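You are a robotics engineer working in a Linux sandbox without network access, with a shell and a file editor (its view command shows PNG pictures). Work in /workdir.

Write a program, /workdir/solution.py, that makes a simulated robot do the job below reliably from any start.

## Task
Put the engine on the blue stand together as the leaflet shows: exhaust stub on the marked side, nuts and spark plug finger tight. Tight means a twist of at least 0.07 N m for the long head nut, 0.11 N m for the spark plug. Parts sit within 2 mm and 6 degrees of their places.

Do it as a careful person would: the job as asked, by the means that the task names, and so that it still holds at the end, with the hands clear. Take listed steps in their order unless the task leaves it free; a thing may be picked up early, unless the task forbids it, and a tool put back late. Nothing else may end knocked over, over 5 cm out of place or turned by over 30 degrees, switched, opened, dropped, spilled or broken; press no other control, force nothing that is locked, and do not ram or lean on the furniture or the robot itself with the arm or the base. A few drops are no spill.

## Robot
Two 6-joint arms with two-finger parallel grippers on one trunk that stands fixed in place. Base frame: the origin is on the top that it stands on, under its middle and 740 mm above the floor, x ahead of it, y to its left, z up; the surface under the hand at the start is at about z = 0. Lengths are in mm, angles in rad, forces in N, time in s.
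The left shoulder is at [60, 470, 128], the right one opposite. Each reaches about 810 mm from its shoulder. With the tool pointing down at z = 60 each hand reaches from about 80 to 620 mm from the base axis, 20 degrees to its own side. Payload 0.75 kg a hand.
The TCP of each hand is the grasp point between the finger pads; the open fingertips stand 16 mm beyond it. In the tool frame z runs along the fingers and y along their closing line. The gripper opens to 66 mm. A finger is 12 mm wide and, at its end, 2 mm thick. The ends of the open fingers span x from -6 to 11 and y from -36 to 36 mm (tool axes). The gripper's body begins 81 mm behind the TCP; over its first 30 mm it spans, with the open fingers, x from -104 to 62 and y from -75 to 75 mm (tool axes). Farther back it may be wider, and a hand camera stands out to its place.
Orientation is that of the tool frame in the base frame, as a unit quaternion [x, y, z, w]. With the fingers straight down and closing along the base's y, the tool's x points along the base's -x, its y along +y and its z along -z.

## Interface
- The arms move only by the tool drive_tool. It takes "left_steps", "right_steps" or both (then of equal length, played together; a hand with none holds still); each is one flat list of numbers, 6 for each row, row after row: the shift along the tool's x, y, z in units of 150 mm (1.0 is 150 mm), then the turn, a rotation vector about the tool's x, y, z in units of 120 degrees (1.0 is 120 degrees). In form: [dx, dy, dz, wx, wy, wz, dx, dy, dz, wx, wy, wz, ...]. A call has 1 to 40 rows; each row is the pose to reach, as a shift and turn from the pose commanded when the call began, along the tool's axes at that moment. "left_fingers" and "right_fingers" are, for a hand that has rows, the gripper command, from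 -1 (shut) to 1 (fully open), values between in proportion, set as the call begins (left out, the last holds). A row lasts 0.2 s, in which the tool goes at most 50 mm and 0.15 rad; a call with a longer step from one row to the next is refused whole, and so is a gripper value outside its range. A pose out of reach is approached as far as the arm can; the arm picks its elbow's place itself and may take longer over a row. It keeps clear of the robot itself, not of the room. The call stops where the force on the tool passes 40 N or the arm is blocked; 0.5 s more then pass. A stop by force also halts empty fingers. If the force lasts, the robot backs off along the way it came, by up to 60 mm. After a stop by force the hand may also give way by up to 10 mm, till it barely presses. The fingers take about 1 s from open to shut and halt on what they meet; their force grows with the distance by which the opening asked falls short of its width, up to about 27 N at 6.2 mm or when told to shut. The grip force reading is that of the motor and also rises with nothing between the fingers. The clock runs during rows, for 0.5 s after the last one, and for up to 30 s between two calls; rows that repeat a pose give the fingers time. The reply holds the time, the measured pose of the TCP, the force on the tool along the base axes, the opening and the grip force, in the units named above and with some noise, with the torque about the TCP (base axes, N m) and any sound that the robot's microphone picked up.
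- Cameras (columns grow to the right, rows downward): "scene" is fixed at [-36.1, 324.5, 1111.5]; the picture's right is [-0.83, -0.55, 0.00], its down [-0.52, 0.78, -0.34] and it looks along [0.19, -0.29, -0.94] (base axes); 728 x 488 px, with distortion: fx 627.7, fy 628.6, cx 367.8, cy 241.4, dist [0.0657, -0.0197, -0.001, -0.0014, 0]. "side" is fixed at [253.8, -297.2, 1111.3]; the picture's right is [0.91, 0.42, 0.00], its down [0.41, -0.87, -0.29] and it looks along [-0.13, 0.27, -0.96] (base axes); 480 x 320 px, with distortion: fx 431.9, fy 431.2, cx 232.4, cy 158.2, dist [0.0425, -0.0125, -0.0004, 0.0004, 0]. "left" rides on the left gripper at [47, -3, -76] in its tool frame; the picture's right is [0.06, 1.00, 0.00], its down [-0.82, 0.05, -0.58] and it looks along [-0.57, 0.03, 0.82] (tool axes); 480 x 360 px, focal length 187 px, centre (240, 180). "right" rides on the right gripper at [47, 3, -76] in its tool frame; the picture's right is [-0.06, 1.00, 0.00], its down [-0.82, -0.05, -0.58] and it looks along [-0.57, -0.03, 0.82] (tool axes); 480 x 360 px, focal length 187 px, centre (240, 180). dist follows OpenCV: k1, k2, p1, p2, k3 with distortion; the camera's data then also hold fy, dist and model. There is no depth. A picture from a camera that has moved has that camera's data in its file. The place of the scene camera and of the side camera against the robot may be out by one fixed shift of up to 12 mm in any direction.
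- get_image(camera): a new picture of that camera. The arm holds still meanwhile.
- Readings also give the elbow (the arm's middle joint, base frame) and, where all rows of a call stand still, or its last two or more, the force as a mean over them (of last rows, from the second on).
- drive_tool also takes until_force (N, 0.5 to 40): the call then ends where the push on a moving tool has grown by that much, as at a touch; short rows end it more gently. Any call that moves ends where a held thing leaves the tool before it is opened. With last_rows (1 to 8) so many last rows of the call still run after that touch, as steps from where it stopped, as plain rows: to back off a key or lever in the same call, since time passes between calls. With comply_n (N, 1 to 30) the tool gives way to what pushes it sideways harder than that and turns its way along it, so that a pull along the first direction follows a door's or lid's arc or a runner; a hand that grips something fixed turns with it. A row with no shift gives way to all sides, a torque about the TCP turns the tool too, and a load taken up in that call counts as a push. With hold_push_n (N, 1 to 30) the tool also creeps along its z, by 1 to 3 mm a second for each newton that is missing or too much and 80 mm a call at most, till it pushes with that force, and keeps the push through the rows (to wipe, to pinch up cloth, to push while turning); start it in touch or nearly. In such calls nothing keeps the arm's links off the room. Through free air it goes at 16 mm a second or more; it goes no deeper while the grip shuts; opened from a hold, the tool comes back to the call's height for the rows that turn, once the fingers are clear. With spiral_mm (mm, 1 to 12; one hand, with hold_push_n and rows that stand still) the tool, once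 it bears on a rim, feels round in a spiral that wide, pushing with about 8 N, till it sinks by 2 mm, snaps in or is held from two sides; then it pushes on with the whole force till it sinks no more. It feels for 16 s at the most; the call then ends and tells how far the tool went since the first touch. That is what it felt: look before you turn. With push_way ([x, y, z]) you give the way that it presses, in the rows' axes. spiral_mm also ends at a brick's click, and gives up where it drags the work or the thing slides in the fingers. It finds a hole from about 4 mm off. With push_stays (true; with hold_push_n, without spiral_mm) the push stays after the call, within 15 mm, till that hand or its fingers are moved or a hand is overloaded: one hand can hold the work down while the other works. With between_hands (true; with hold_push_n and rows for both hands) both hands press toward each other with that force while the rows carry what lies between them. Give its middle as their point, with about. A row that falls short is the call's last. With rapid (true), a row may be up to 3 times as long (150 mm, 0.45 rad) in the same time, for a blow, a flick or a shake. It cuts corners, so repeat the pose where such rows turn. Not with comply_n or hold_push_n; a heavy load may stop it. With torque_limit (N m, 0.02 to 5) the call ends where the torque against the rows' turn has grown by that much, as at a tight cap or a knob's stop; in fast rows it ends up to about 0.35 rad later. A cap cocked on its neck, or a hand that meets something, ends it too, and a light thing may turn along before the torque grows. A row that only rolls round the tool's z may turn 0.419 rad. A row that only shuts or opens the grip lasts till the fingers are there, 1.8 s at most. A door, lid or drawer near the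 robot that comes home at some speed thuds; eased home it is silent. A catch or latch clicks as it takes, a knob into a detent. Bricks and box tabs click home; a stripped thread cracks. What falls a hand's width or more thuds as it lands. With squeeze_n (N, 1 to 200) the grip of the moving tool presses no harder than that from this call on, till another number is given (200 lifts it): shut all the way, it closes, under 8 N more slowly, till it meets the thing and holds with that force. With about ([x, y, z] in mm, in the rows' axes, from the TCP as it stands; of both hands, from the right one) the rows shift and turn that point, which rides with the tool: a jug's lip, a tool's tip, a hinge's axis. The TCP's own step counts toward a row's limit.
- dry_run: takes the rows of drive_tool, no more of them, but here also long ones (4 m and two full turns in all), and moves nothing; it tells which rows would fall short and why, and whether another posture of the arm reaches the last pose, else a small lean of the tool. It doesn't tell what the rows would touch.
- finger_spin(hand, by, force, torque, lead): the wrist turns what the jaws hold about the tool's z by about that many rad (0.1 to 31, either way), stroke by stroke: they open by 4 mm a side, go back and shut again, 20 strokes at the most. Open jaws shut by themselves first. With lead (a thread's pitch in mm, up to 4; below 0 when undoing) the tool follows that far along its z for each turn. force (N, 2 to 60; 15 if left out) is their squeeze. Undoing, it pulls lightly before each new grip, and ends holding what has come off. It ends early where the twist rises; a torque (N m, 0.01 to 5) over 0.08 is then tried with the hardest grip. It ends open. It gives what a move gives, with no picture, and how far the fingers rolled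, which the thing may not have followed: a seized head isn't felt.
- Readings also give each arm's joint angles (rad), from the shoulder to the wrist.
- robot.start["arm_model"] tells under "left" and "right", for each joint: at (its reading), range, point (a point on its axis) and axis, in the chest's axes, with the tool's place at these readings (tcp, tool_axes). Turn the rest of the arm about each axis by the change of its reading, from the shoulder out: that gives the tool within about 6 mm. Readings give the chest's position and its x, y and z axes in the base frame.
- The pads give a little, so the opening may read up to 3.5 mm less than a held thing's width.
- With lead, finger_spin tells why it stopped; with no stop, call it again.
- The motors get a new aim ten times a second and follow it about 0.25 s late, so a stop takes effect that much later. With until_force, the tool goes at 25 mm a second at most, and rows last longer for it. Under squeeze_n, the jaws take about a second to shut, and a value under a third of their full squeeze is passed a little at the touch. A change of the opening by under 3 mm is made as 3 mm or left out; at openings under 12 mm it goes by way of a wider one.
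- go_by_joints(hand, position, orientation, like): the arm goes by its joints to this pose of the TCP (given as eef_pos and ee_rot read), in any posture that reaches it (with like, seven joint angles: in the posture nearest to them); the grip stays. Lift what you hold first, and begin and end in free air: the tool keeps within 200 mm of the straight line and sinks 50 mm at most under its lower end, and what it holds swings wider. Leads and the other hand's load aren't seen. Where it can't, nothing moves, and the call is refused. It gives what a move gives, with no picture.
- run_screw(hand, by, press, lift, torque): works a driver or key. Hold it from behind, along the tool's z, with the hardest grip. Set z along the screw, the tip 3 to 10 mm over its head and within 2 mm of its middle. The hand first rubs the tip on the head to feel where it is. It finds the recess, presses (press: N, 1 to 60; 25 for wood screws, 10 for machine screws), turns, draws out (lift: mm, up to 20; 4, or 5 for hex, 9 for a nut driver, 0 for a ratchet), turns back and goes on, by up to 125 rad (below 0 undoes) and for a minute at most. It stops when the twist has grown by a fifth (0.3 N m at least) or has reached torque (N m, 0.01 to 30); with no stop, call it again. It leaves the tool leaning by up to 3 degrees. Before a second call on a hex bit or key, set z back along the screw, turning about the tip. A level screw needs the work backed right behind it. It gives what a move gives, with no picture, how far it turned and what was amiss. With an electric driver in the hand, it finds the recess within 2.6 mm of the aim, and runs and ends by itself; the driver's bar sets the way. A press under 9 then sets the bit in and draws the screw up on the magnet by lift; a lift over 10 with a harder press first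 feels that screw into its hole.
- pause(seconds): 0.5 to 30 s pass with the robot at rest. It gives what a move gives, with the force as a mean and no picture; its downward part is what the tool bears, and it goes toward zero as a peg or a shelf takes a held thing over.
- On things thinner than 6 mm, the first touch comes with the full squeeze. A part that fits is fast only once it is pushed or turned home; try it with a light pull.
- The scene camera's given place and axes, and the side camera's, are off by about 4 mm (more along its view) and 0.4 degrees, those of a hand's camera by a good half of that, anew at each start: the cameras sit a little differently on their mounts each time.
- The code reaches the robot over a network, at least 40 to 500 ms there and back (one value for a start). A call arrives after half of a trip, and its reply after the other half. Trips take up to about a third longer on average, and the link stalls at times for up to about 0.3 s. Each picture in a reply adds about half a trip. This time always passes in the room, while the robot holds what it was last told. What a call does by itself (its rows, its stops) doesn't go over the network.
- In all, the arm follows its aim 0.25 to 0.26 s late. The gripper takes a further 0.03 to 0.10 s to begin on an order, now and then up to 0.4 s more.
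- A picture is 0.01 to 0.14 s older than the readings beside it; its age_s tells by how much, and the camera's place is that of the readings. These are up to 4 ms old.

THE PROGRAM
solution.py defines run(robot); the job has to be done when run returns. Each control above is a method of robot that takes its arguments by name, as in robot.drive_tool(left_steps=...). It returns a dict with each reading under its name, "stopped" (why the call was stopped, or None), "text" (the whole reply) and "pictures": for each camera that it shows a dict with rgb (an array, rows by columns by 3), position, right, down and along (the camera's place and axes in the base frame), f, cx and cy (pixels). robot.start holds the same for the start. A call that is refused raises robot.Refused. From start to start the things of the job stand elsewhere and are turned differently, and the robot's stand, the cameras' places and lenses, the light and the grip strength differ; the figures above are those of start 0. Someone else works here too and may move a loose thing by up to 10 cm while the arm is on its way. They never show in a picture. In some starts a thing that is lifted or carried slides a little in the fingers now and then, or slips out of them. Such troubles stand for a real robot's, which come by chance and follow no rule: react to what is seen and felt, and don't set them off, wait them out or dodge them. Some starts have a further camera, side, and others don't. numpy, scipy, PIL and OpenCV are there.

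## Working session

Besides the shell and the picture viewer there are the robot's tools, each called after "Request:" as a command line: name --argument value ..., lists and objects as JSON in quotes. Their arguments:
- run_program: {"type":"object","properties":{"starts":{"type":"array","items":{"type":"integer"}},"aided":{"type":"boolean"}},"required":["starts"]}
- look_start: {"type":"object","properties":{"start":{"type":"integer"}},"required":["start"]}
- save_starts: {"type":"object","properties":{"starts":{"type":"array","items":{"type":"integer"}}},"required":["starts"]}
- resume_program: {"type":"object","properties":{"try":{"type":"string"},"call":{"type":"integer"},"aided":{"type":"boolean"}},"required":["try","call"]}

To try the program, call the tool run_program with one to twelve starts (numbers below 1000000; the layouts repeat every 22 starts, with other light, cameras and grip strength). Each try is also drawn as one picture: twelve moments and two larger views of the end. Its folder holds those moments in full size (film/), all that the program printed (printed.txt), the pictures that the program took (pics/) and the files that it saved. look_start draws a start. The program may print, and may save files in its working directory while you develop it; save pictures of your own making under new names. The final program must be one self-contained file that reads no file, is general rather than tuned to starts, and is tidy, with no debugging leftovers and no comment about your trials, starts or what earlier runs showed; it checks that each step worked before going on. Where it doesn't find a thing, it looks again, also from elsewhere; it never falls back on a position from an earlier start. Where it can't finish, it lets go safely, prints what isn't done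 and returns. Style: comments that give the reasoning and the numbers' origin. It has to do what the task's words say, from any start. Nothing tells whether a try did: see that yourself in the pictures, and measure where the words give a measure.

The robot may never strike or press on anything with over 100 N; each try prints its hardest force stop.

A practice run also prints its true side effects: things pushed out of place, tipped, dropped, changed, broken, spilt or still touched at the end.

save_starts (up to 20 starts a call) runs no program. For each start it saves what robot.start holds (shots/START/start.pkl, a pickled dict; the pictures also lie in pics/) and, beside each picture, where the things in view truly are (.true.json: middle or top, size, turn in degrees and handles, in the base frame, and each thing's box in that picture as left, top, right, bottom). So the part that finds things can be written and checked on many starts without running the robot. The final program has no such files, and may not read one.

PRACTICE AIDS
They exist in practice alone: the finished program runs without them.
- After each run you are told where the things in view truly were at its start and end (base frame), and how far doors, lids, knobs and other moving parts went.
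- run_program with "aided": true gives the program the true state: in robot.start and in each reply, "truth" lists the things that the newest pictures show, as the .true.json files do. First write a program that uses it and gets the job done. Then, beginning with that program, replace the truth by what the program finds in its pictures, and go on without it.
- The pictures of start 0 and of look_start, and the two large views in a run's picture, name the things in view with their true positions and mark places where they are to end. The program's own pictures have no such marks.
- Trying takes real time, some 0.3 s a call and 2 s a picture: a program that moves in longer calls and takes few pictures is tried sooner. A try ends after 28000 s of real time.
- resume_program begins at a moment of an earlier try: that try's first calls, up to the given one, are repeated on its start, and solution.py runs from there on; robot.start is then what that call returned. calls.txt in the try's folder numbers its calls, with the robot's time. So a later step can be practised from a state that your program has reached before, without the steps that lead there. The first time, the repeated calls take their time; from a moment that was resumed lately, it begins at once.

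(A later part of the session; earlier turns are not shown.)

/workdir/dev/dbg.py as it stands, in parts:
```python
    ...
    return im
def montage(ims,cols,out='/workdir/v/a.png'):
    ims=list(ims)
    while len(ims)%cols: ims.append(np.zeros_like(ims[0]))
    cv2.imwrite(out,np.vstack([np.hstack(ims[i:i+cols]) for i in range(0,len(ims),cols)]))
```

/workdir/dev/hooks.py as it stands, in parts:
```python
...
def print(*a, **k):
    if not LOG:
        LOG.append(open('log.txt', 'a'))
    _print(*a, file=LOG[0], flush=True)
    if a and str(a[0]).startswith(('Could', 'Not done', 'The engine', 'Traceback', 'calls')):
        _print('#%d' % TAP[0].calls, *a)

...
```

Request:
run_program --starts '[352,353,354,355,356,357,358,359,360,361,362,363]'

```text
start 352: the program ran to its end; ended at 1413 s after 814 calls; force stops 0; side effects: none; picture: runs/040_start352/film.png
truly, at the start (base frame, mm): base gasket middle [99.0, 252.0, 22.0], turned -100.0 degrees; cylinder middle [280.0, 133.0, 39.0], turned -79.0 degrees; head gasket middle [80.0, 149.0, 22.0], turned -100.0 degrees; cylinder head middle [206.0, 376.0, 11.0], turned -98.0 degrees; head washer middle [91.0, -152.0, 22.0], turned -70.0 degrees; head washer middle [108.0, -199.0, 22.0], turned -70.0 degrees; head washer middle [125.0, -246.0, 22.0], turned -70.0 degrees; head washer middle [141.0, -293.0, 22.0], turned -70.0 degrees; long head nut middle [138.0, -135.0, 22.0], turned -70.0 degrees; long head nut middle [155.0, -182.0, 22.0], turned -70.0 degrees; long head nut middle [172.0, -229.0, 22.0], turned -70.0 degrees; long head nut middle [188.0, -277.0, 22.0], turned -70.0 degrees; spark plug middle [89.0, -296.0, 52.0], turned -70.0 degrees; engine parts board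 middle [121.0, -221.0, 14.0], turned -70.0 degrees; engine leaflet middle [512.0, 214.0, 133.0], turned -86.0 degrees
truly, at the end (base frame, mm): cylinder middle [195.0, 20.0, 148.0], turned -90.0 degrees; cylinder head middle [199.0, 21.0, 199.0], turned 90.0 degrees; head washer middle [224.0, -4.0, 211.0], turned 169.0 degrees; head washer middle [176.0, -4.0, 211.0], turned -127.0 degrees; head washer middle [224.0, 44.0, 211.0], turned -159.0 degrees; long head nut middle [224.0, 44.0, 221.0], turned 162.0 degrees; long head nut middle [176.0, -4.0, 221.0], turned -166.0 degrees; long head nut middle [176.0, 44.0, 221.0], turned 154.0 degrees; long head nut middle [224.0, -4.0, 221.0], turned 158.0 degrees; spark plug middle [199.0, 21.0, 234.0], turned -165.0 degrees; engine parts board middle [119.0, -224.0, 14.0], turned -70.0 degrees; engine leaflet middle [512.0, 214.0, 133.0], turned -86.0 degrees
The engine is together.

start 353: the program ran to its end; ended at 1488 s after 842 calls; force stops 0; side effects: none; picture: runs/040_start353/film.png
truly, at the start (base frame, mm): dowel sleeve middle [-5.0, -169.0, 20.0], turned -71.0 degrees; dowel sleeve middle [12.0, -216.0, 20.0], turned -71.0 degrees; base gasket middle [76.0, 259.0, 22.0], turned -107.0 degrees; cylinder middle [208.0, 195.0, 39.0], turned -75.0 degrees; head gasket middle [45.0, 160.0, 22.0], turned -107.0 degrees; cylinder head middle [242.0, 375.0, 11.0], turned -90.0 degrees; head washer middle [42.0, -152.0, 22.0], turned -71.0 degrees; head washer middle [59.0, -199.0, 22.0], turned -71.0 degrees; head washer middle [75.0, -246.0, 22.0], turned -71.0 degrees; head washer middle [92.0, -294.0, 22.0], turned -71.0 degrees; long head nut middle [90.0, -136.0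, 22.0], turned -71.0 degrees; long head nut middle [106.0, -183.0, 22.0], turned -71.0 degrees; long head nut middle [123.0, -230.0, 22.0], turned -71.0 degrees; long head nut middle [139.0, -277.0, 22.0], turned -71.0 degrees; spark plug middle [40.0, -296.0, 52.0], turned -71.0 degrees; engine leaflet middle [462.0, 282.0, 133.0], turned -105.0 degrees
truly, at the end (base frame, mm): cylinder middle [195.0, 20.0, 148.0], turned -90.0 degrees; cylinder head middle [199.0, 21.0, 199.0], turned 90.0 degrees; head washer middle [224.0, -3.0, 211.0], turned -114.0 degrees; head washer middle [224.0, 45.0, 211.0], turned -159.0 degrees; head washer middle [176.0, -3.0, 211.0], turned -173.0 degrees; long head nut middle [176.0, 44.0, 221.0], turned -173.0 degrees; long head nut middle [224.0, 44.0, 221.0], turned -152.0 degrees; long head nut middle [176.0, -4.0, 221.0], turned -168.0 degrees; long head nut middle [224.0, -4.0, 221.0], turned 155.0 degrees; spark plug middle [199.0, 21.0, 234.0], turned -165.0 degrees; engine leaflet middle [462.0, 282.0, 133.0], turned -105.0 degrees
Could not put on a washer: the washer is not where it was.
The engine is together.

start 354: the program ran to its end; ended at 1472 s after 850 calls; force stops 0; side effects: none; picture: runs/040_start354/film.png
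truly, at the start (base frame, mm): dowel sleeve middle [108.0, -119.0, 20.0], turned -114.0 degrees; dowel sleeve middle [88.0, -165.0, 20.0], turned -114.0 degrees; base gasket middle [44.0, 230.0, 22.0], turned -85.0 degrees; cylinder middle [194.0, 194.0, 39.0], turned -65.0 degrees; head gasket middle [52.0, 127.0, 22.0], turned -85.0 degrees; cylinder head middle [226.0, 323.0, 11.0], turned -124.0 degrees; head washer middle [154.0, -139.0, 22.0], turned -114.0 degrees; head washer middle [134.0, -185.0, 22.0], turned -114.0 degrees; head washer middle [114.0, -231.0, 22.0], turned -114.0 degrees; head washer middle [94.0, -276.0, 22.0], turned -114.0 degrees; long head nut middle [199.0, -159.0, 22.0], turned -114.0 degrees; long head nut middle [179.0, -205.0, 22.0], turned -114.0 degrees; long head nut middle [159.0, -251.0, 22.0], turned -114.0 degrees; long head nut middle [139.0, -296.0, 22.0], turned -114.0 degrees; spark plug middle [54.0, -243.0, 52.0], turned -114.0 degrees; engine leaflet middle [439.0, 254.0, 133.0], turned -91.0 degrees
truly, at the end (base frame, mm): cylinder middle [195.0, 20.0, 148.0], turned -91.0 degrees; cylinder head middle [200.0, 20.0, 199.0], turned -91.0 degrees; head washer middle [224.0, 44.0, 211.0], turned -114.0 degrees; head washer middle [175.0, -3.0, 211.0], turned -91.0 degrees; head washer middle [176.0, 45.0, 211.0], turned 124.0 degrees; head washer middle [223.0, -4.0, 211.0], turned 85.0 degrees; long head nut middle [176.0, 44.0, 221.0], turned 115.0 degrees; long head nut middle [224.0, -4.0, 221.0], turned 40.0 degrees; long head nut middle [176.0, -4.0, 221.0], turned 82.0 degrees; long head nut middle [224.0, 44.0, 221.0], turned 85.0 degrees; spark plug middle [200.0, 20.0, 234.0], turned -166.0 degrees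; engine leaflet middle [439.0, 254.0, 133.0], turned -91.0 degrees; engine parts board middle [123.0, -214.0, 14.0], turned -114.0 degrees
The engine is together.

start 355: the program ran to its end; ended at 1423 s after 799 calls; force stops 0; side effects: none; picture: runs/040_start355/film.png
truly, at the start (base frame, mm): dowel sleeve middle [55.0, -228.0, 20.0], turned -53.0 degrees; dowel sleeve middle [85.0, -268.0, 20.0], turned -53.0 degrees; base gasket middle [53.0, 213.0, 22.0], turned -93.0 degrees; cylinder middle [189.0, 221.0, 39.0], turned -91.0 degrees; head gasket middle [47.0, 110.0, 22.0], turned -93.0 degrees; cylinder head middle [179.0, 323.0, 11.0], turned -109.0 degrees; head washer middle [95.0, -198.0, 22.0], turned -53.0 degrees; head washer middle [125.0, -238.0, 22.0], turned -53.0 degrees; head washer middle [154.0, -278.0, 22.0], turned -53.0 degrees; head washer middle [184.0, -318.0, 22.0], turned -53.0 degrees; long head nut middle [135.0, -168.0, 22.0], turned -53.0 degrees; long head nut middle [165.0, -208.0, 22.0], turned -53.0 degrees; long head nut middle [195.0, -248.0, 22.0], turned -53.0 degrees; long head nut middle [224.0, -288.0, 22.0], turned -53.0 degrees; spark plug middle [135.0, -336.0, 52.0], turned -53.0 degrees; engine leaflet middle [424.0, 320.0, 133.0], turned -73.0 degrees
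truly, at the end (base frame, mm): cylinder middle [195.0, 20.0, 148.0], turned -90.0 degrees; cylinder head middle [201.0, 21.0, 199.0], turned 90.0 degrees; head washer middle [175.0, -4.0, 211.0], turned -159.0 degrees; head washer middle [176.0, 44.0, 211.0], turned -166.0 degrees; head washer middle [224.0, 44.0, 211.0], turned 156.0 degrees; long head nut middle [224.0, 44.0, 221.0], turned 166.0 degrees; long head nut middle [176.0, -4.0, 221.0], turned -176.0 degrees; long head nut middle [176.0, 44.0, 221.0], turned 173.0 degrees; long head nut middle [224.0, -4.0, 221.0], turned 163.0 degrees; spark plug middle [201.0, 21.0, 234.0], turned -101.0 degrees; engine leaflet middle [424.0, 320.0, 133.0], turned -73.0 degrees; engine parts board middle [141.0, -258.0, 14.0], turned -53.0 degrees
The engine is together.

start 356: the program ran to its end; ended at 1701 s after 842 calls; force stops 0; side effects: none; picture: runs/040_start356/film.png
truly, at the start (base frame, mm): dowel sleeve middle [-2.0, -182.0, 20.0], turned -68.0 degrees; dowel sleeve middle [16.0, -228.0, 20.0], turned -68.0 degrees; base gasket middle [69.0, 314.0, 22.0], turned -96.0 degrees; cylinder middle [201.0, 227.0, 39.0], turned -68.0 degrees; head gasket middle [59.0, 211.0, 22.0], turned -96.0 degrees; cylinder head middle [240.0, 383.0, 11.0], turned -115.0 degrees; head washer middle [44.0, -163.0, 22.0], turned -68.0 degrees; head washer middle [63.0, -210.0, 22.0], turned -68.0 degrees; head washer middle [81.0, -256.0, 22.0], turned -68.0 degrees; long head nut middle [91.0, -145.0, 22.0], turned -68.0 degrees; long head nut middle [109.0, -192.0, 22.0], turned -68.0 degrees; long head nut middle [128.0, -238.0, 22.0], turned -68.0 degrees; long head nut middle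 [146.0, -285.0, 22.0], turned -68.0 degrees; spark plug middle [47.0, -307.0, 52.0], turned -68.0 degrees; engine leaflet middle [467.0, 301.0, 133.0], turned -103.0 degrees; engine parts board middle [77.0, -231.0, 14.0], turned -68.0 degrees
truly, at the end (base frame, mm): cylinder middle [195.0, 20.0, 148.0], turned -90.0 degrees; cylinder head middle [199.0, 19.0, 199.0], turned -90.0 degrees; head washer middle [224.0, -4.0, 211.0], turned -92.0 degrees; head washer middle [176.0, 44.0, 211.0], turned -150.0 degrees; head washer middle [176.0, -4.0, 211.0], turned 168.0 degrees; long head nut middle [224.0, 44.0, 221.0], turned -152.0 degrees; long head nut middle [176.0, -4.0, 221.0], turned -119.0 degrees; long head nut middle [176.0, 44.0, 221.0], turned 157.0 degrees; long head nut middle [224.0, -4.0, 221.0], turned 72.0 degrees; spark plug middle [199.0, 19.0, 234.0], turned -147.0 degrees; engine leaflet middle [467.0, 301.0, 133.0], turned -103.0 degrees; engine parts board middle [75.0, -237.0, 14.0], turned -68.0 degrees; gasket rest middle [64.0, 262.0, 11.0], turned -96.0 degrees
Could not put on a head: the head is not where it was.
The engine is together.

start 357: the program ran to its end; ended at 1413 s after 828 calls; force stops 0; side effects: none; picture: runs/040_start357/film.png
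truly, at the start (base frame, mm): dowel sleeve middle [128.0, -98.0, 20.0], turned -97.0 degrees; dowel sleeve middle [121.0, -148.0, 20.0], turned -97.0 degrees; base gasket middle [85.0, 282.0, 22.0], turned -103.0 degrees; cylinder middle [216.0, 233.0, 39.0], turned -61.0 degrees; head gasket middle [62.0, 181.0, 22.0], turned -103.0 degrees; cylinder head middle [258.0, 378.0, 11.0], turned -94.0 degrees; head washer middle [178.0, -105.0, 22.0], turned -97.0 degrees; head washer middle [171.0, -154.0, 22.0], turned -97.0 degrees; head washer middle [165.0, -204.0, 22.0], turned -97.0 degrees; head washer middle [158.0, -253.0, 22.0], turned -97.0 degrees; long head nut middle [227.0, -111.0, 22.0], turned -97.0 degrees; long head nut middle [221.0, -161.0, 22.0], turned -97.0 degrees; long head nut middle [214.0, -210.0, 22.0], turned -97.0 degrees; spark plug middle [110.0, -232.0, 52.0], turned -97.0 degrees; engine leaflet middle [470.0, 279.0, 133.0], turned -84.0 degrees; engine parts board middle [173.0, -180.0, 14.0], turned -97.0 degrees
truly, at the end (base frame, mm): cylinder middle [195.0, 20.0, 148.0], turned -90.0 degrees; cylinder head middle [200.0, 20.0, 199.0], turned 90.0 degrees; head washer middle [224.0, 44.0, 211.0], turned -138.0 degrees; head washer middle [176.0, -4.0, 211.0], turned -71.0 degrees; head washer middle [224.0, -4.0, 211.0], turned 111.0 degrees; long head nut middle [224.0, 44.0, 221.0], turned -152.0 degrees; long head nut middle [176.0, -4.0, 221.0], turned -135.0 degrees; long head nut middle [176.0, 44.0, 221.0], turned -128.0 degrees; long head nut middle [224.0, -4.0, 221.0], turned 158.0 degrees; spark plug middle [200.0, 20.0, 234.0], turned 135.0 degrees; engine leaflet middle [470.0, 279.0, 133.0], turned -84.0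 degrees; engine parts board middle [169.0, -185.0, 14.0], turned -97.0 degrees
The engine is together.

start 358: the program ran to its end; ended at 1692 s after 855 calls; force stops 0; side effects: none; picture: runs/040_start358/film.png
truly, at the start (base frame, mm): dowel sleeve middle [224.0, -121.0, 20.0], turned -119.0 degrees; dowel sleeve middle [200.0, -165.0, 20.0], turned -119.0 degrees; base gasket middle [47.0, 291.0, 22.0], turned -97.0 degrees; cylinder middle [221.0, 212.0, 39.0], turned -60.0 degrees; head gasket middle [35.0, 188.0, 22.0], turned -97.0 degrees; cylinder head middle [250.0, 377.0, 11.0], turned -110.0 degrees; head washer middle [268.0, -145.0, 22.0], turned -119.0 degrees; head washer middle [244.0, -189.0, 22.0], turned -119.0 degrees; head washer middle [220.0, -233.0, 22.0], turned -119.0 degrees; head washer middle [196.0, -277.0, 22.0], turned -119.0 degrees; long head nut middle [312.0, -169.0, 22.0], turned -119.0 degrees; long head nut middle [288.0, -213.0, 22.0], turned -119.0 degrees; long head nut middle [264.0, -257.0, 22.0], turned -119.0 degrees; long head nut middle [240.0, -301.0, 22.0], turned -119.0 degrees; spark plug middle [159.0, -240.0, 52.0], turned -119.0 degrees; engine parts board middle [236.0, -213.0, 14.0], turned -119.0 degrees
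truly, at the end (base frame, mm): cylinder middle [195.0, 20.0, 148.0], turned -90.0 degrees; cylinder head middle [200.0, 21.0, 199.0], turned 89.0 degrees; head washer middle [176.0, -3.0, 211.0], turned -110.0 degrees; head washer middle [224.0, 44.0, 211.0], turned -135.0 degrees; head washer middle [224.0, -4.0, 211.0], turned 154.0 degrees; long head nut middle [224.0, 44.0, 221.0], turned 150.0 degrees; long head nut middle [176.0, 44.0, 221.0], turned 171.0 degrees; long head nut middle [224.0, -4.0, 221.0], turned 147.0 degrees; long head nut middle [176.0, -4.0, 221.0], turned -171.0 degrees; spark plug middle [200.0, 21.0, 234.0], turned 136.0 degrees; engine parts board middle [233.0, -215.0, 14.0], turned -118.0 degrees; engine leaflet middle [481.0, 248.0, 133.0], turned -80.0 degrees
Could not put on a cylinder: the cylinder is not where it was.
The engine is together.

start 359: the program ran to its end; ended at 1538 s after 859 calls; force stops 0; side effects: none; picture: runs/040_start359/film.png
truly, at the start (base frame, mm): dowel sleeve middle [71.0, -165.0, 20.0], turned -84.0 degrees; dowel sleeve middle [76.0, -215.0, 20.0], turned -84.0 degrees; base gasket middle [85.0, 249.0, 22.0], turned -89.0 degrees; cylinder middle [229.0, 220.0, 39.0], turned -58.0 degrees; head gasket middle [86.0, 145.0, 22.0], turned -89.0 degrees; cylinder head middle [244.0, 354.0, 11.0], turned -82.0 degrees; head washer middle [125.0, -210.0, 22.0], turned -84.0 degrees; head washer middle [130.0, -260.0, 22.0], turned -84.0 degrees; head washer middle [135.0, -309.0, 22.0], turned -84.0 degrees; long head nut middle [170.0, -155.0, 22.0], turned -84.0 degrees; long head nut middle [175.0, -205.0, 22.0], turned -84.0 degrees; long head nut middle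 [180.0, -255.0, 22.0], turned -84.0 degrees; long head nut middle [185.0, -304.0, 22.0], turned -84.0 degrees; spark plug middle [84.0, -299.0, 52.0], turned -84.0 degrees; engine leaflet middle [437.0, 243.0, 133.0], turned -86.0 degrees; engine parts board middle [133.0, -234.0, 14.0], turned -84.0 degrees
truly, at the end (base frame, mm): cylinder middle [195.0, 21.0, 148.0], turned -90.0 degrees; cylinder head middle [200.0, 20.0, 199.0], turned -90.0 degrees; head washer middle [176.0, 44.0, 211.0], turned 161.0 degrees; head washer middle [176.0, -3.0, 211.0], turned 163.0 degrees; head washer middle [224.0, -4.0, 211.0], turned 126.0 degrees; long head nut middle [224.0, -4.0, 221.0], turned -59.0 degrees; long head nut middle [224.0, 44.0, 221.0], turned 89.0 degrees; long head nut middle [176.0, -4.0, 221.0], turned 94.0 degrees; long head nut middle [176.0, 44.0, 221.0], turned 109.0 degrees; spark plug middle [200.0, 20.0, 234.0], turned 180.0 degrees; engine leaflet middle [437.0, 243.0, 133.0], turned -86.0 degrees; engine parts board middle [131.0, -238.0, 14.0], turned -84.0 degrees
Could not put on a base gasket: the base gasket is not where it was.
The engine is together.

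start 360: the program ran to its end; ended at 1533 s after 836 calls; force stops 0; side effects: none; picture: runs/040_start360/film.png
truly, at the start (base frame, mm): dowel sleeve middle [254.0, -213.0, 20.0], turned -126.0 degrees; dowel sleeve middle [224.0, -253.0, 20.0], turned -126.0 degrees; base gasket middle [30.0, 290.0, 22.0], turned -86.0 degrees; cylinder middle [241.0, 224.0, 39.0], turned -93.0 degrees; head gasket middle [38.0, 186.0, 22.0], turned -86.0 degrees; cylinder head middle [196.0, 375.0, 11.0], turned -122.0 degrees; head washer middle [294.0, -243.0, 22.0], turned -126.0 degrees; head washer middle [265.0, -283.0, 22.0], turned -126.0 degrees; long head nut middle [334.0, -272.0, 22.0], turned -126.0 degrees; long head nut middle [305.0, -313.0, 22.0], turned -126.0 degrees; long head nut middle [275.0, -353.0, 22.0], turned -126.0 degrees; long head nut middle [246.0, -393.0, 22.0], turned -126.0 degrees; spark plug middle [174.0, -322.0, 52.0], turned -126.0 degrees; engine leaflet middle [457.0, 274.0, 133.0], turned -92.0 degrees; engine parts board middle [254.0, -306.0, 14.0], turned -126.0 degrees
truly, at the end (base frame, mm): cylinder middle [195.0, 20.0, 148.0], turned -90.0 degrees; cylinder head middle [200.0, 20.0, 199.0], turned -90.0 degrees; head washer middle [176.0, -4.0, 211.0], turned 162.0 degrees; head washer middle [223.0, -4.0, 211.0], turned 106.0 degrees; head washer middle [176.0, 44.0, 211.0], turned 120.0 degrees; long head nut middle [224.0, 44.0, 221.0], turned 100.0 degrees; long head nut middle [176.0, -4.0, 221.0], turned 88.0 degrees; long head nut middle [176.0, 44.0, 221.0], turned -174.0 degrees; long head nut middle [224.0, -4.0, 221.0], turned 84.0 degrees; spark plug middle [200.0, 20.0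, 234.0], turned 179.0 degrees; engine leaflet middle [457.0, 274.0, 133.0], turned -92.0 degrees; engine parts board middle [249.0, -307.0, 14.0], turned -126.0 degrees
The engine is together.

start 361: the program ran to its end; ended at 1513 s after 808 calls; force stops 0; side effects: none; picture: runs/040_start361/film.png
truly, at the start (base frame, mm): dowel sleeve middle [87.0, -145.0, 20.0], turned -105.0 degrees; dowel sleeve middle [75.0, -193.0, 20.0], turned -105.0 degrees; base gasket middle [91.0, 254.0, 22.0], turned -105.0 degrees; cylinder middle [270.0, 212.0, 39.0], turned -68.0 degrees; head gasket middle [64.0, 154.0, 22.0], turned -105.0 degrees; cylinder head middle [217.0, 349.0, 11.0], turned -67.0 degrees; head washer middle [136.0, -158.0, 22.0], turned -105.0 degrees; head washer middle [123.0, -206.0, 22.0], turned -105.0 degrees; head washer middle [110.0, -254.0, 22.0], turned -105.0 degrees; head washer middle [98.0, -303.0, 22.0], turned -105.0 degrees; long head nut middle [184.0, -170.0, 22.0], turned -105.0 degrees; long head nut middle [171.0, -219.0, 22.0], turned -105.0 degrees; long head nut middle [159.0, -267.0, 22.0], turned -105.0 degrees; long head nut middle [146.0, -315.0, 22.0], turned -105.0 degrees; spark plug middle [53.0, -276.0, 52.0], turned -105.0 degrees; engine leaflet middle [451.0, 291.0, 133.0], turned -89.0 degrees
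truly, at the end (base frame, mm): cylinder middle [195.0, 20.0, 148.0], turned -90.0 degrees; cylinder head middle [200.0, 21.0, 199.0], turned -90.0 degrees; head washer middle [224.0, 44.0, 211.0], turned -115.0 degrees; head washer middle [176.0, -4.0, 211.0], turned -114.0 degrees; head washer middle [223.0, -4.0, 211.0], turned 105.0 degrees; long head nut middle [224.0, 44.0, 221.0], turned 103.0 degrees; long head nut middle [176.0, -4.0, 221.0], turned 131.0 degrees; long head nut middle [176.0, 44.0, 221.0], turned 158.0 degrees; long head nut middle [224.0, -4.0, 221.0], turned 131.0 degrees; spark plug middle [200.0, 21.0, 234.0], turned -161.0 degrees; engine leaflet middle [451.0, 291.0, 133.0], turned -89.0 degrees; engine parts board middle [117.0, -236.0, 14.0], turned -104.0 degrees
The engine is together.

start 362: the program ran to its end; ended at 1483 s after 874 calls; force stops 0; side effects: none; picture: runs/040_start362/film.png
truly, at the start (base frame, mm): dowel sleeve middle [267.0, -147.0, 20.0], turned -129.0 degrees; dowel sleeve middle [236.0, -185.0, 20.0], turned -129.0 degrees; base gasket middle [26.0, 317.0, 22.0], turned -95.0 degrees; cylinder middle [246.0, 240.0, 39.0], turned -56.0 degrees; head gasket middle [17.0, 213.0, 22.0], turned -95.0 degrees; cylinder head middle [209.0, 365.0, 11.0], turned -87.0 degrees; head washer middle [306.0, -178.0, 22.0], turned -129.0 degrees; head washer middle [274.0, -217.0, 22.0], turned -129.0 degrees; head washer middle [243.0, -256.0, 22.0], turned -129.0 degrees; head washer middle [211.0, -294.0, 22.0], turned -129.0 degrees; long head nut middle [345.0, -210.0, 22.0], turned -129.0 degrees; long head nut middle [313.0, -248.0, 22.0], turned -129.0 degrees; long head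 nut middle [282.0, -287.0, 22.0], turned -129.0 degrees; long head nut middle [250.0, -326.0, 22.0], turned -129.0 degrees; spark plug middle [182.0, -251.0, 52.0], turned -129.0 degrees; engine leaflet middle [466.0, 364.0, 133.0], turned -79.0 degrees
truly, at the end (base frame, mm): cylinder middle [195.0, 20.0, 148.0], turned -90.0 degrees; cylinder head middle [199.0, 21.0, 199.0], turned 90.0 degrees; head washer middle [224.0, 44.0, 211.0], turned -171.0 degrees; head washer middle [176.0, -4.0, 211.0], turned -92.0 degrees; head washer middle [176.0, 44.0, 211.0], turned -120.0 degrees; long head nut middle [224.0, 44.0, 221.0], turned -138.0 degrees; long head nut middle [176.0, -4.0, 221.0], turned -103.0 degrees; long head nut middle [176.0, 44.0, 221.0], turned -115.0 degrees; long head nut middle [224.0, -4.0, 221.0], turned 172.0 degrees; spark plug middle [199.0, 21.0, 234.0], turned 141.0 degrees; engine leaflet middle [466.0, 364.0, 133.0], turned -79.0 degrees; engine parts board middle [257.0, -241.0, 14.0], turned -129.0 degrees
Could not put on a nut: the nut is not where it was.
The engine is together.

start 363: the program ran to its end; ended at 1459 s after 838 calls; force stops 0; side effects: none; picture: runs/040_start363/film.png
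truly, at the start (base frame, mm): dowel sleeve middle [123.0, -149.0, 20.0], turned -107.0 degrees; base gasket middle [100.0, 290.0, 22.0], turned -112.0 degrees; cylinder middle [276.0, 260.0, 39.0], turned -88.0 degrees; head gasket middle [61.0, 194.0, 22.0], turned -112.0 degrees; cylinder head middle [221.0, 404.0, 11.0], turned -88.0 degrees; head washer middle [185.0, -117.0, 22.0], turned -107.0 degrees; head washer middle [170.0, -164.0, 22.0], turned -107.0 degrees; head washer middle [155.0, -212.0, 22.0], turned -107.0 degrees; head washer middle [140.0, -260.0, 22.0], turned -107.0 degrees; long head nut middle [233.0, -132.0, 22.0], turned -107.0 degrees; long head nut middle [218.0, -179.0, 22.0], turned -107.0 degrees; long head nut middle [203.0, -227.0, 22.0], turned -107.0 degrees; long head nut middle [188.0, -275.0, 22.0], turned -107.0 degrees; spark plug middle [97.0, -230.0, 52.0], turned -107.0 degrees; engine leaflet middle [478.0, 299.0, 133.0], turned -94.0 degrees; engine parts board middle [168.0, -190.0, 14.0], turned -107.0 degrees
truly, at the end (base frame, mm): cylinder middle [195.0, 20.0, 148.0], turned -90.0 degrees; cylinder head middle [199.0, 21.0, 199.0], turned -90.0 degrees; head washer middle [176.0, -4.0, 211.0], turned -159.0 degrees; head washer middle [224.0, -4.0, 211.0], turned 156.0 degrees; head washer middle [177.0, 44.0, 211.0], turned -178.0 degrees; long head nut middle [176.0, -4.0, 221.0], turned -165.0 degrees; long head nut middle [176.0, 44.0, 221.0], turned 174.0 degrees; long head nut middle [224.0, 44.0, 221.0], turned 152.0 degrees; long head nut middle [224.0, -4.0, 221.0], turned 144.0 degrees; spark plug middle [199.0, 21.0, 234.0], turned 152.0 degrees; engine leaflet middle [478.0, 299.0, 133.0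], turned -94.0 degrees; engine parts board middle [164.0, -196.0, 14.0], turned -108.0 degrees; gasket rest middle [80.0, 242.0, 11.0], turned -112.0 degrees
The engine is together.
```

```bash
cd /workdir; ls runs/040_start356 | head; head -12 runs/040_start356/calls.txt | cut -c1-250; ls runs/040_start356/pics | wc -l; ls runs/040_start356/pics | head -8; ls runs/040_start356/film
```

```text
calls.txt
film
film.png
pics
printed.txt
solution.py
1 34.7 s drive_tool
2 35.0 s get_image
3 38.5 s drive_tool
4 38.8 s get_image
5 42.9 s drive_tool
6 43.2 s get_image
7 48.2 s drive_tool
8 48.5 s get_image
9 49.0 s get_image
10 55.0 s drive_tool
11 55.3 s get_image
12 60.4 s drive_tool
580
000_left.json
000_left.png
000_right.json
000_right.png
000_scene.json
000_scene.png
000_side.json
000_side.png
00_0s.png
01_73s.png
02_113s.png
03_191s.png
04_286s.png
05_454s.png
06_600s.png
07_826s.png
08_1006s.png
09_1245s.png
10_1460s.png
11_1701s.png
```

View /workdir/runs/040_start356/film.png

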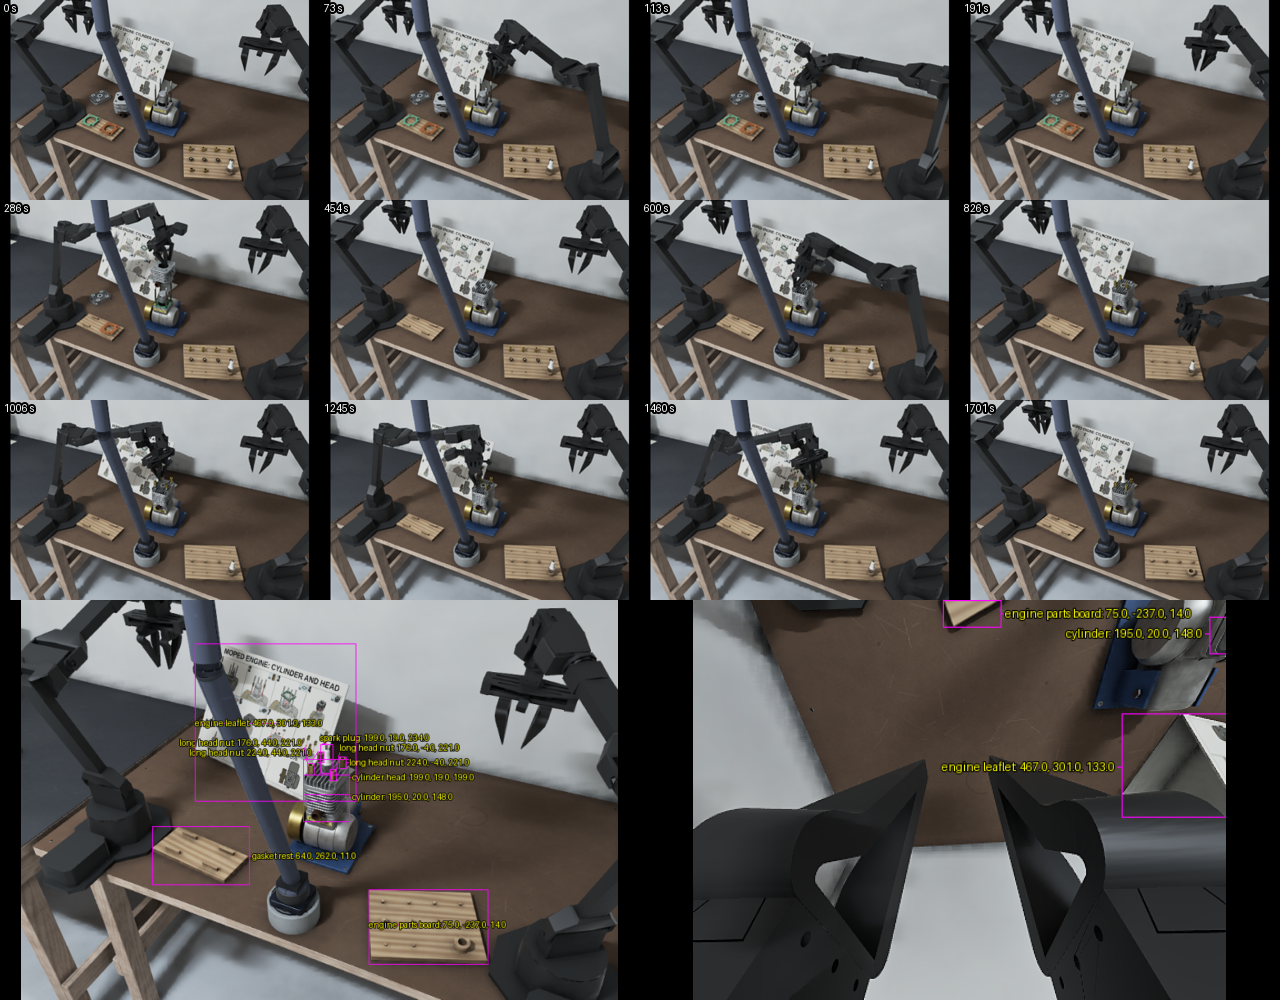

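```bash
cd /workdir; for s in 353 356 358 359 362 352; do echo "== $s"; ls runs/040_start$s/pics/*.png | sed 's/.*\///; s/.png//' | awk -F_ '{c=substr($2,1,2); if (c!=p) printf " %s%s", c, $1; p=c} END {print ""}'; done; cat runs/040_start356/pics/002_*.json | head -c 600
```

```text
== 353
 le000 ri000 sc000 si000 sc001 si002 le006 sc016 si017 ri020 sc110 si111 le116 sc247 si248 ri251 sc462 si463 le466 sc793 si794 ri799 sc828 si829 le832
== 356
 le000 ri000 sc000 si000 le003 sc011 si012 ri015 sc104 si105 le110 sc232 si233 ri236 sc449 si450 le453 sc797 si798 ri803 sc827 si828 le831
== 358
 le000 ri000 sc000 si000 le003 sc013 si014 ri017 sc099 si100 le105 sc151 si152 le154 sc262 si263 ri266 sc468 si469 le472 sc703 si704 ri708 sc818 si819 le822
== 359
 le000 ri000 sc000 si000 le003 sc012 si013 ri016 sc098 si099 le104 sc119 si120 le122 ri131 sc135 si136 le140 sc265 si266 ri271 sc480 si481 le484 sc569 si570 ri574 sc653 si654 le657 sc820 si821 ri825 sc848 si849 le852
== 362
 le000 ri000 sc000 si000 le003 sc012 si013 ri016 sc025 si026 le031 sc071 si072 ri075 sc110 si111 le115 sc254 si255 ri258 sc447 si448 ri450 sc483 si484 le487 sc821 si822 ri826 sc848 si849 le852
== 352
 le000 ri000 sc000 si000 le003 sc012 si013 ri016 sc097 si098 le103 sc231 si232 ri236 sc444 si445 le448 sc684 si685 ri689 sc802 si803 le806cat: 'runs/040_start356/pics/002_*.json': No such file or directory
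```

```bash
cd /workdir; cat > dev/strip.py <<'E'
import sys,glob,cv2,numpy as np
# strip.py RUN/START:n,n,n ... one row each
rows=[]
for a in sys.argv[1:]:
    r,ns=a.split(':'); run,s=r.split('/'); row=[]
    for n in ns.split(','):
        f=sorted(glob.glob(f'/workdir/runs/{int(run):03d}_start{s}/pics/{int(n):03d}_*.png'))
        if not f: continue
        im=cv2.resize(cv2.imread(f[0]),(400,280),interpolation=cv2.INTER_AREA)
        cv2.putText(im,f'{s} {f[0].split("/")[-1][:-4]}',(4,16),0,.5,(0,255,255),1); row.append(im)
    rows.append(row)
w=max(map(len,rows))
cv2.imwrite('/workdir/v/a.png',np.vstack([np.hstack(r+[np.zeros((280,400,3),np.uint8)]*(w-len(r))) for r in rows]))
E
python3 - <<'E'
import glob,cv2,numpy as np,os
# long pauses in robot time mark recoveries (computing)
for s in (353,356,358,359,362):
    L=[l.split() for l in open(f'/workdir/runs/040_start{s}/calls.txt')]
    t=[float(l[1]) for l in L]
    print(s,[(i+2,round(b-a)) for i,(a,b) in enumerate(zip(t,t[1:])) if b-a>14])
E
for s in 358:140,160 359:104,142 362:440,490 356:195,236; do ls runs/040_start${s%:*}/pics/*.png | sed 's/.*\///; s/.png//' | awk -F_ -v r=${s#*:} 'BEGIN{split(r,a,",")} $1+0>=a[1]&&$1+0<=a[2] {printf "%s%s ", substr($2,1,1), $1} END {print ""}'; done
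```

```text
353 []
356 [(186, 27)]
358 [(133, 32)]
359 []
362 []
l140 l142 l145 l148 s151 s152 l154 l156 l159 
l104 l106 l108 l110 l113 s119 s120 l122 l125 r131 s135 s136 l140 
r441 r443 s447 s448 r450 r453 r456 r459 r462 r464 r466 r468 r471 r474 r476 r478 r481 s483 s484 l487 l490 
l197 l199 l201 l204 l208 l210 l212 l214 l216 l219 l226 l229 s232 s233 r236 
```

```bash
cd /workdir; for s in 356:170,200 358:118,152; do ls runs/040_start${s%:*}/pics/*.png | sed 's/.*\///; s/.png//' | awk -F_ -v r=${s#*:} 'BEGIN{split(r,a,",")} $1+0>=a[1]&&$1+0<=a[2] {printf "%s%s ", substr($2,1,1), $1} END {print ""}'; done; sed -n '175,190p' runs/040_start356/calls.txt | tr '\n' ';'; echo; sed -n '122,136p' runs/040_start358/calls.txt | tr '\n' ';'
```

```text
l170 l172 l176 l179 l181 l183 l186 l188 l191 l194 l197 l199 
l118 l121 l123 l125 l128 l131 l133 l136 l138 l140 l142 l145 l148 s151 s152 
175 377.8 s get_image;176 381.4 s drive_tool;177 381.7 s get_image;178 385.2 s drive_tool;179 385.5 s get_image;180 388.1 s drive_tool;181 388.5 s get_image;182 393.5 s drive_tool;183 393.8 s get_image;184 401.7 s drive_tool;185 402.0 s get_image;186 428.9 s drive_tool;187 430.5 s drive_tool;188 432.1 s drive_tool;189 433.5 s drive_tool;190 436.8 s drive_tool;
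122 279.7 s get_image;123 282.1 s drive_tool;124 285.6 s drive_tool;125 285.9 s get_image;126 286.3 s get_image;127 292.5 s drive_tool;128 292.8 s get_image;129 296.5 s drive_tool;130 296.8 s get_image;131 301.0 s drive_tool;132 301.3 s get_image;133 333.4 s drive_tool;134 333.7 s get_image;135 336.0 s drive_tool;136 338.0 s drive_tool;
```

```bash
cd /workdir; python3 dev/strip.py 40/356:170,172,176,181 40/358:118,121,123,125 40/359:104,119,125,135 40/362:0,25,31,71 40/353:0,1,6,16
```

```text
(no output)
```

View /workdir/v/a.png

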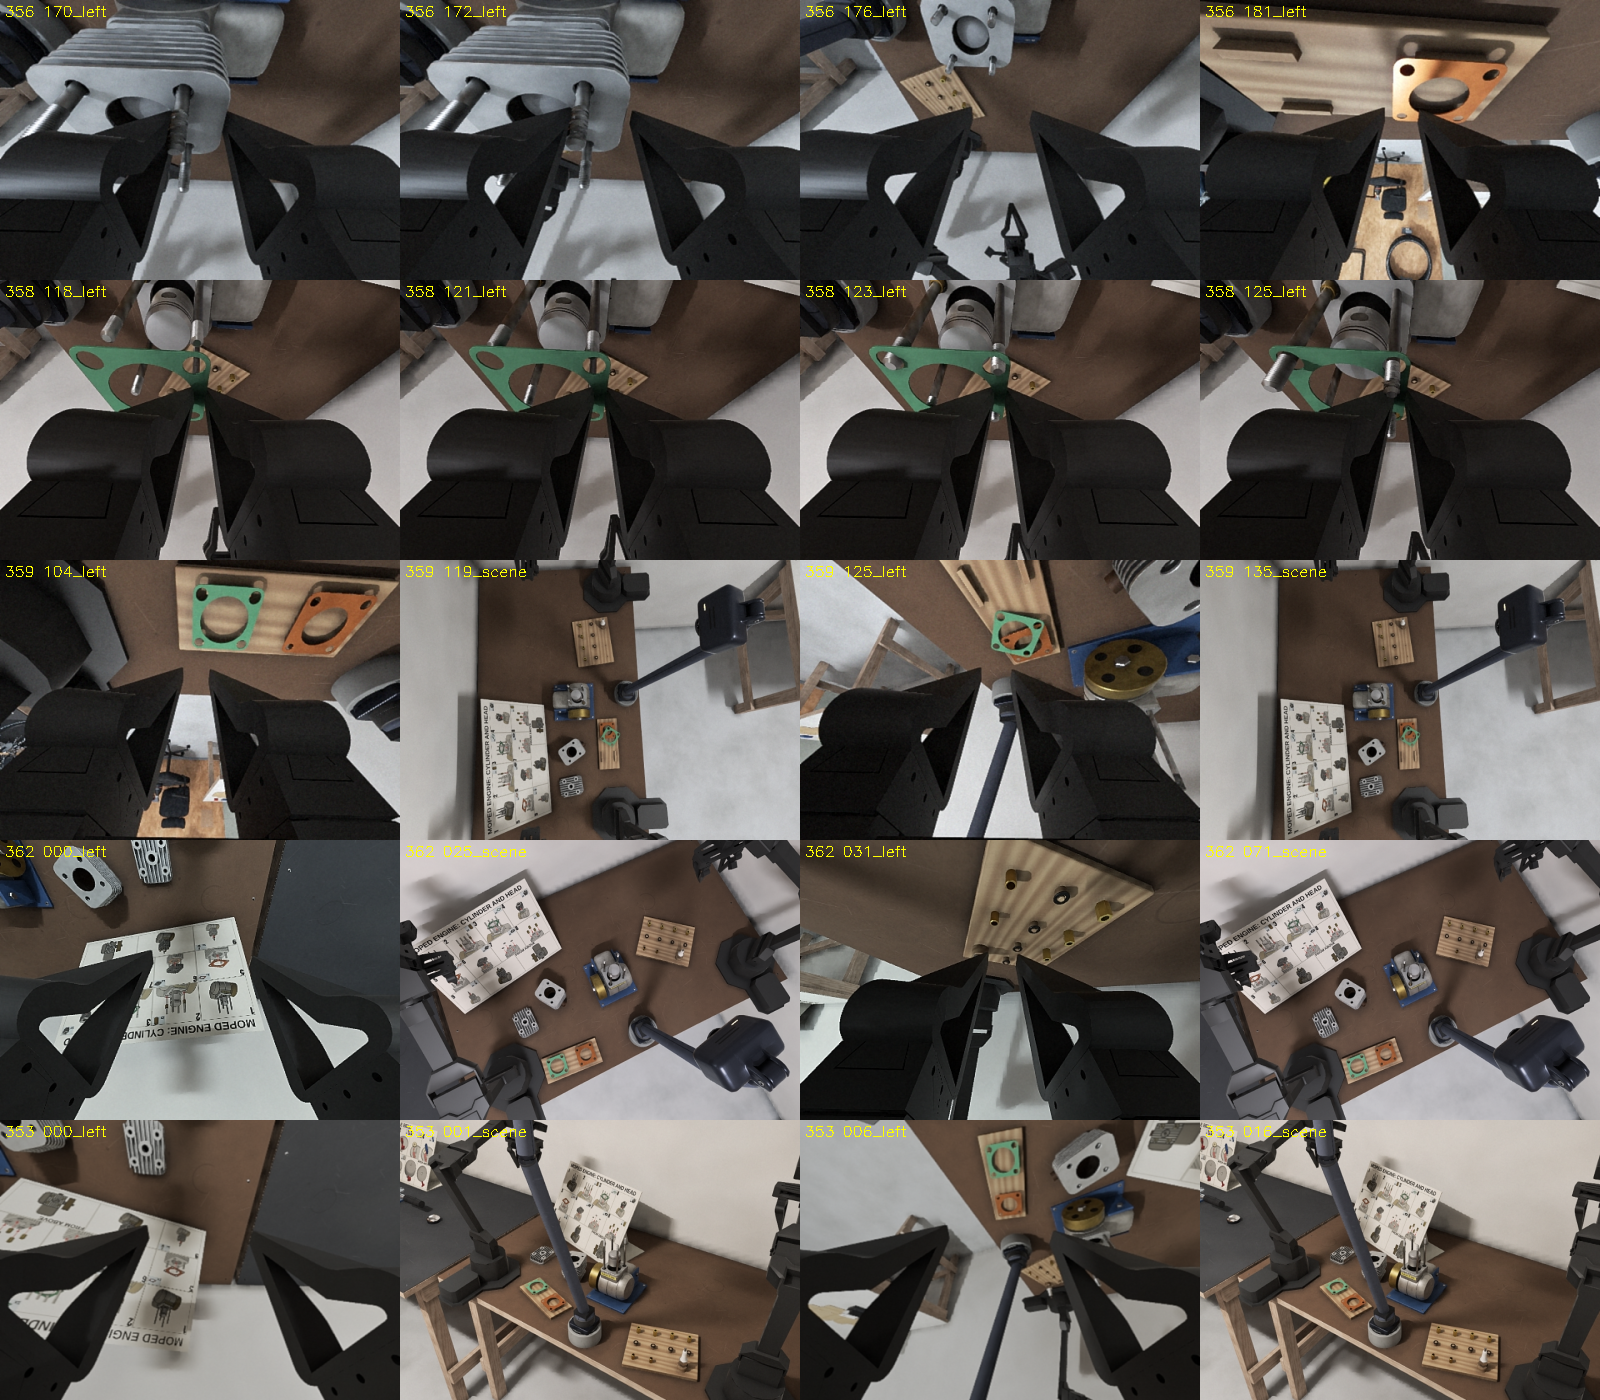

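```bash
cd /workdir; ls runs/040_start362/pics/*.png | sed 's/.*\///; s/.png//' | awk -F_ '$1+0>=425&&$1+0<=462 {printf "%s%s ", substr($2,1,1), $1} END {print ""}'; ls runs/040_start353/pics/*.png | sed 's/.*\///; s/.png//' | awk -F_ '$1+0>=247&&$1+0<=370 {printf "%s%s ", substr($2,1,1), $1} END {print ""}'; python3 dev/strip.py 40/356:210,212,214,216,219 40/358:140,142,145,148,151 40/362:438,441,443,447,453
```

```text
r425 r428 r431 r435 r437 r439 r441 r443 s447 s448 r450 r453 r456 r459 r462 
s247 s248 r251 r253 r255 r257 r259 r263 r266 r268 r270 r273 r278 r280 r282 r284 r286 r289 r292 r295 r297 r300 r303 r305 r307 r309 r311 r314 r317 r319 r321 r324 r329 r332 r334 r336 r338 r340 r343 r345 r347 r350 r355 r357 r359 r363 r365 r367 r369 
```

View /workdir/v/a.png

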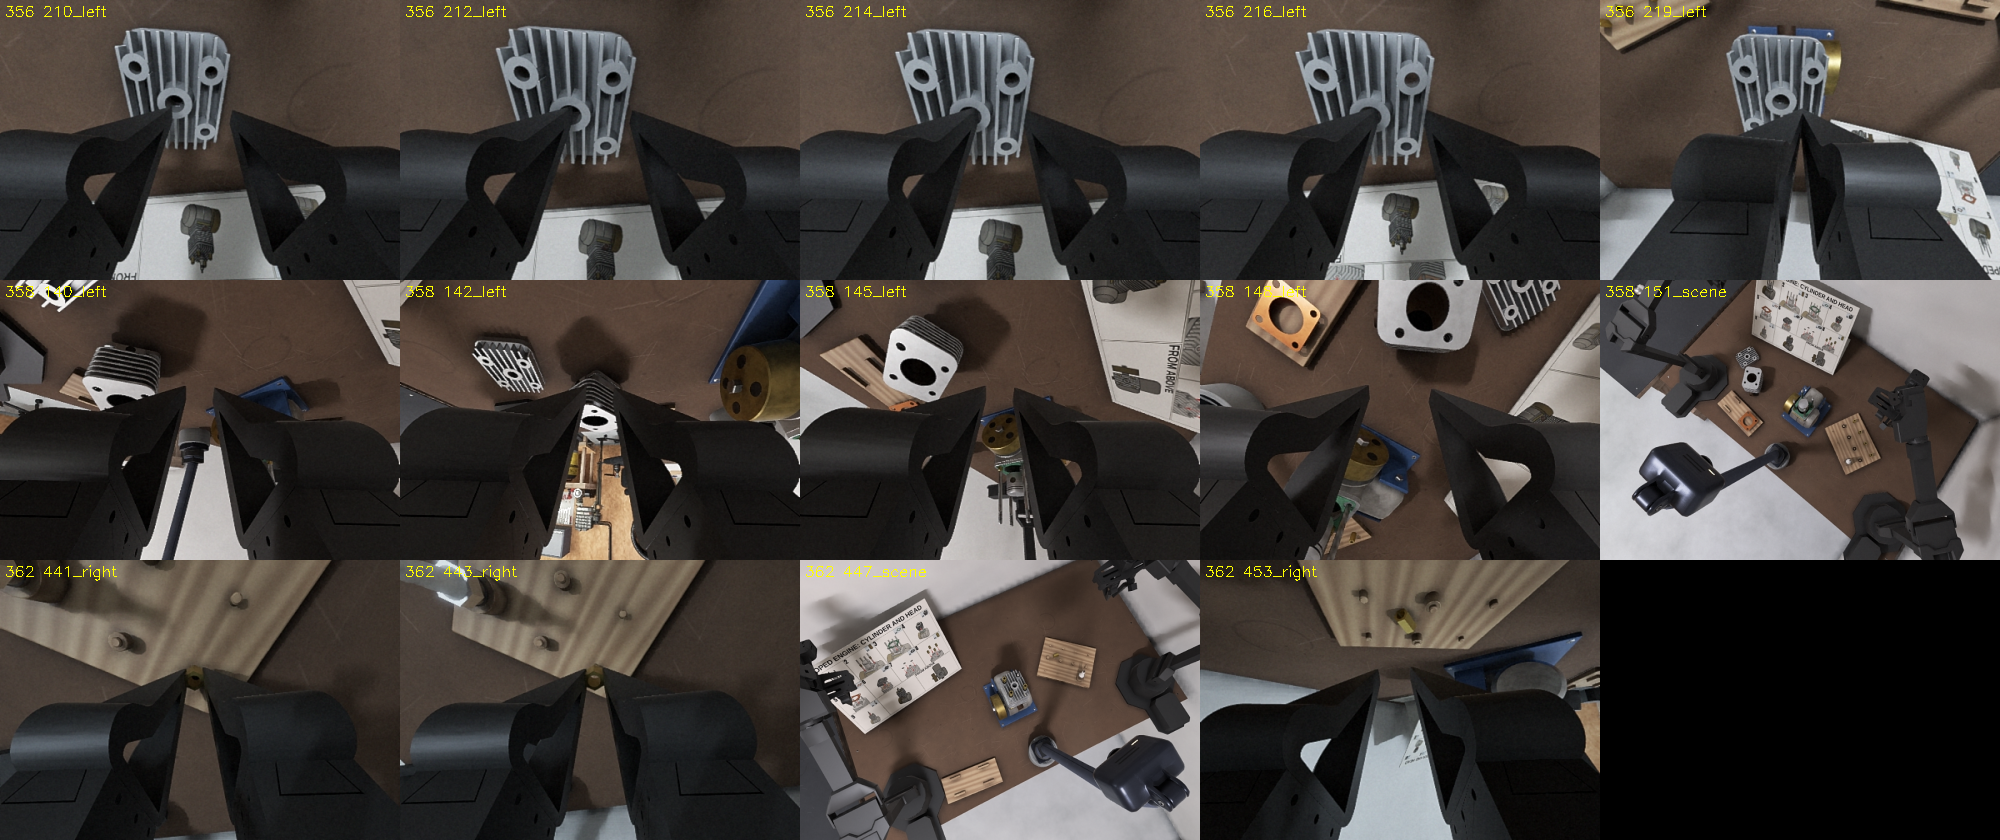

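```bash
cd /workdir; python3 dev/strip.py 40/353:257,259,263,266,268 40/353:270,273,278,280,282 40/353:284,286,289,292,295 40/358:13,99,151,262
```

```text
(no output)
```

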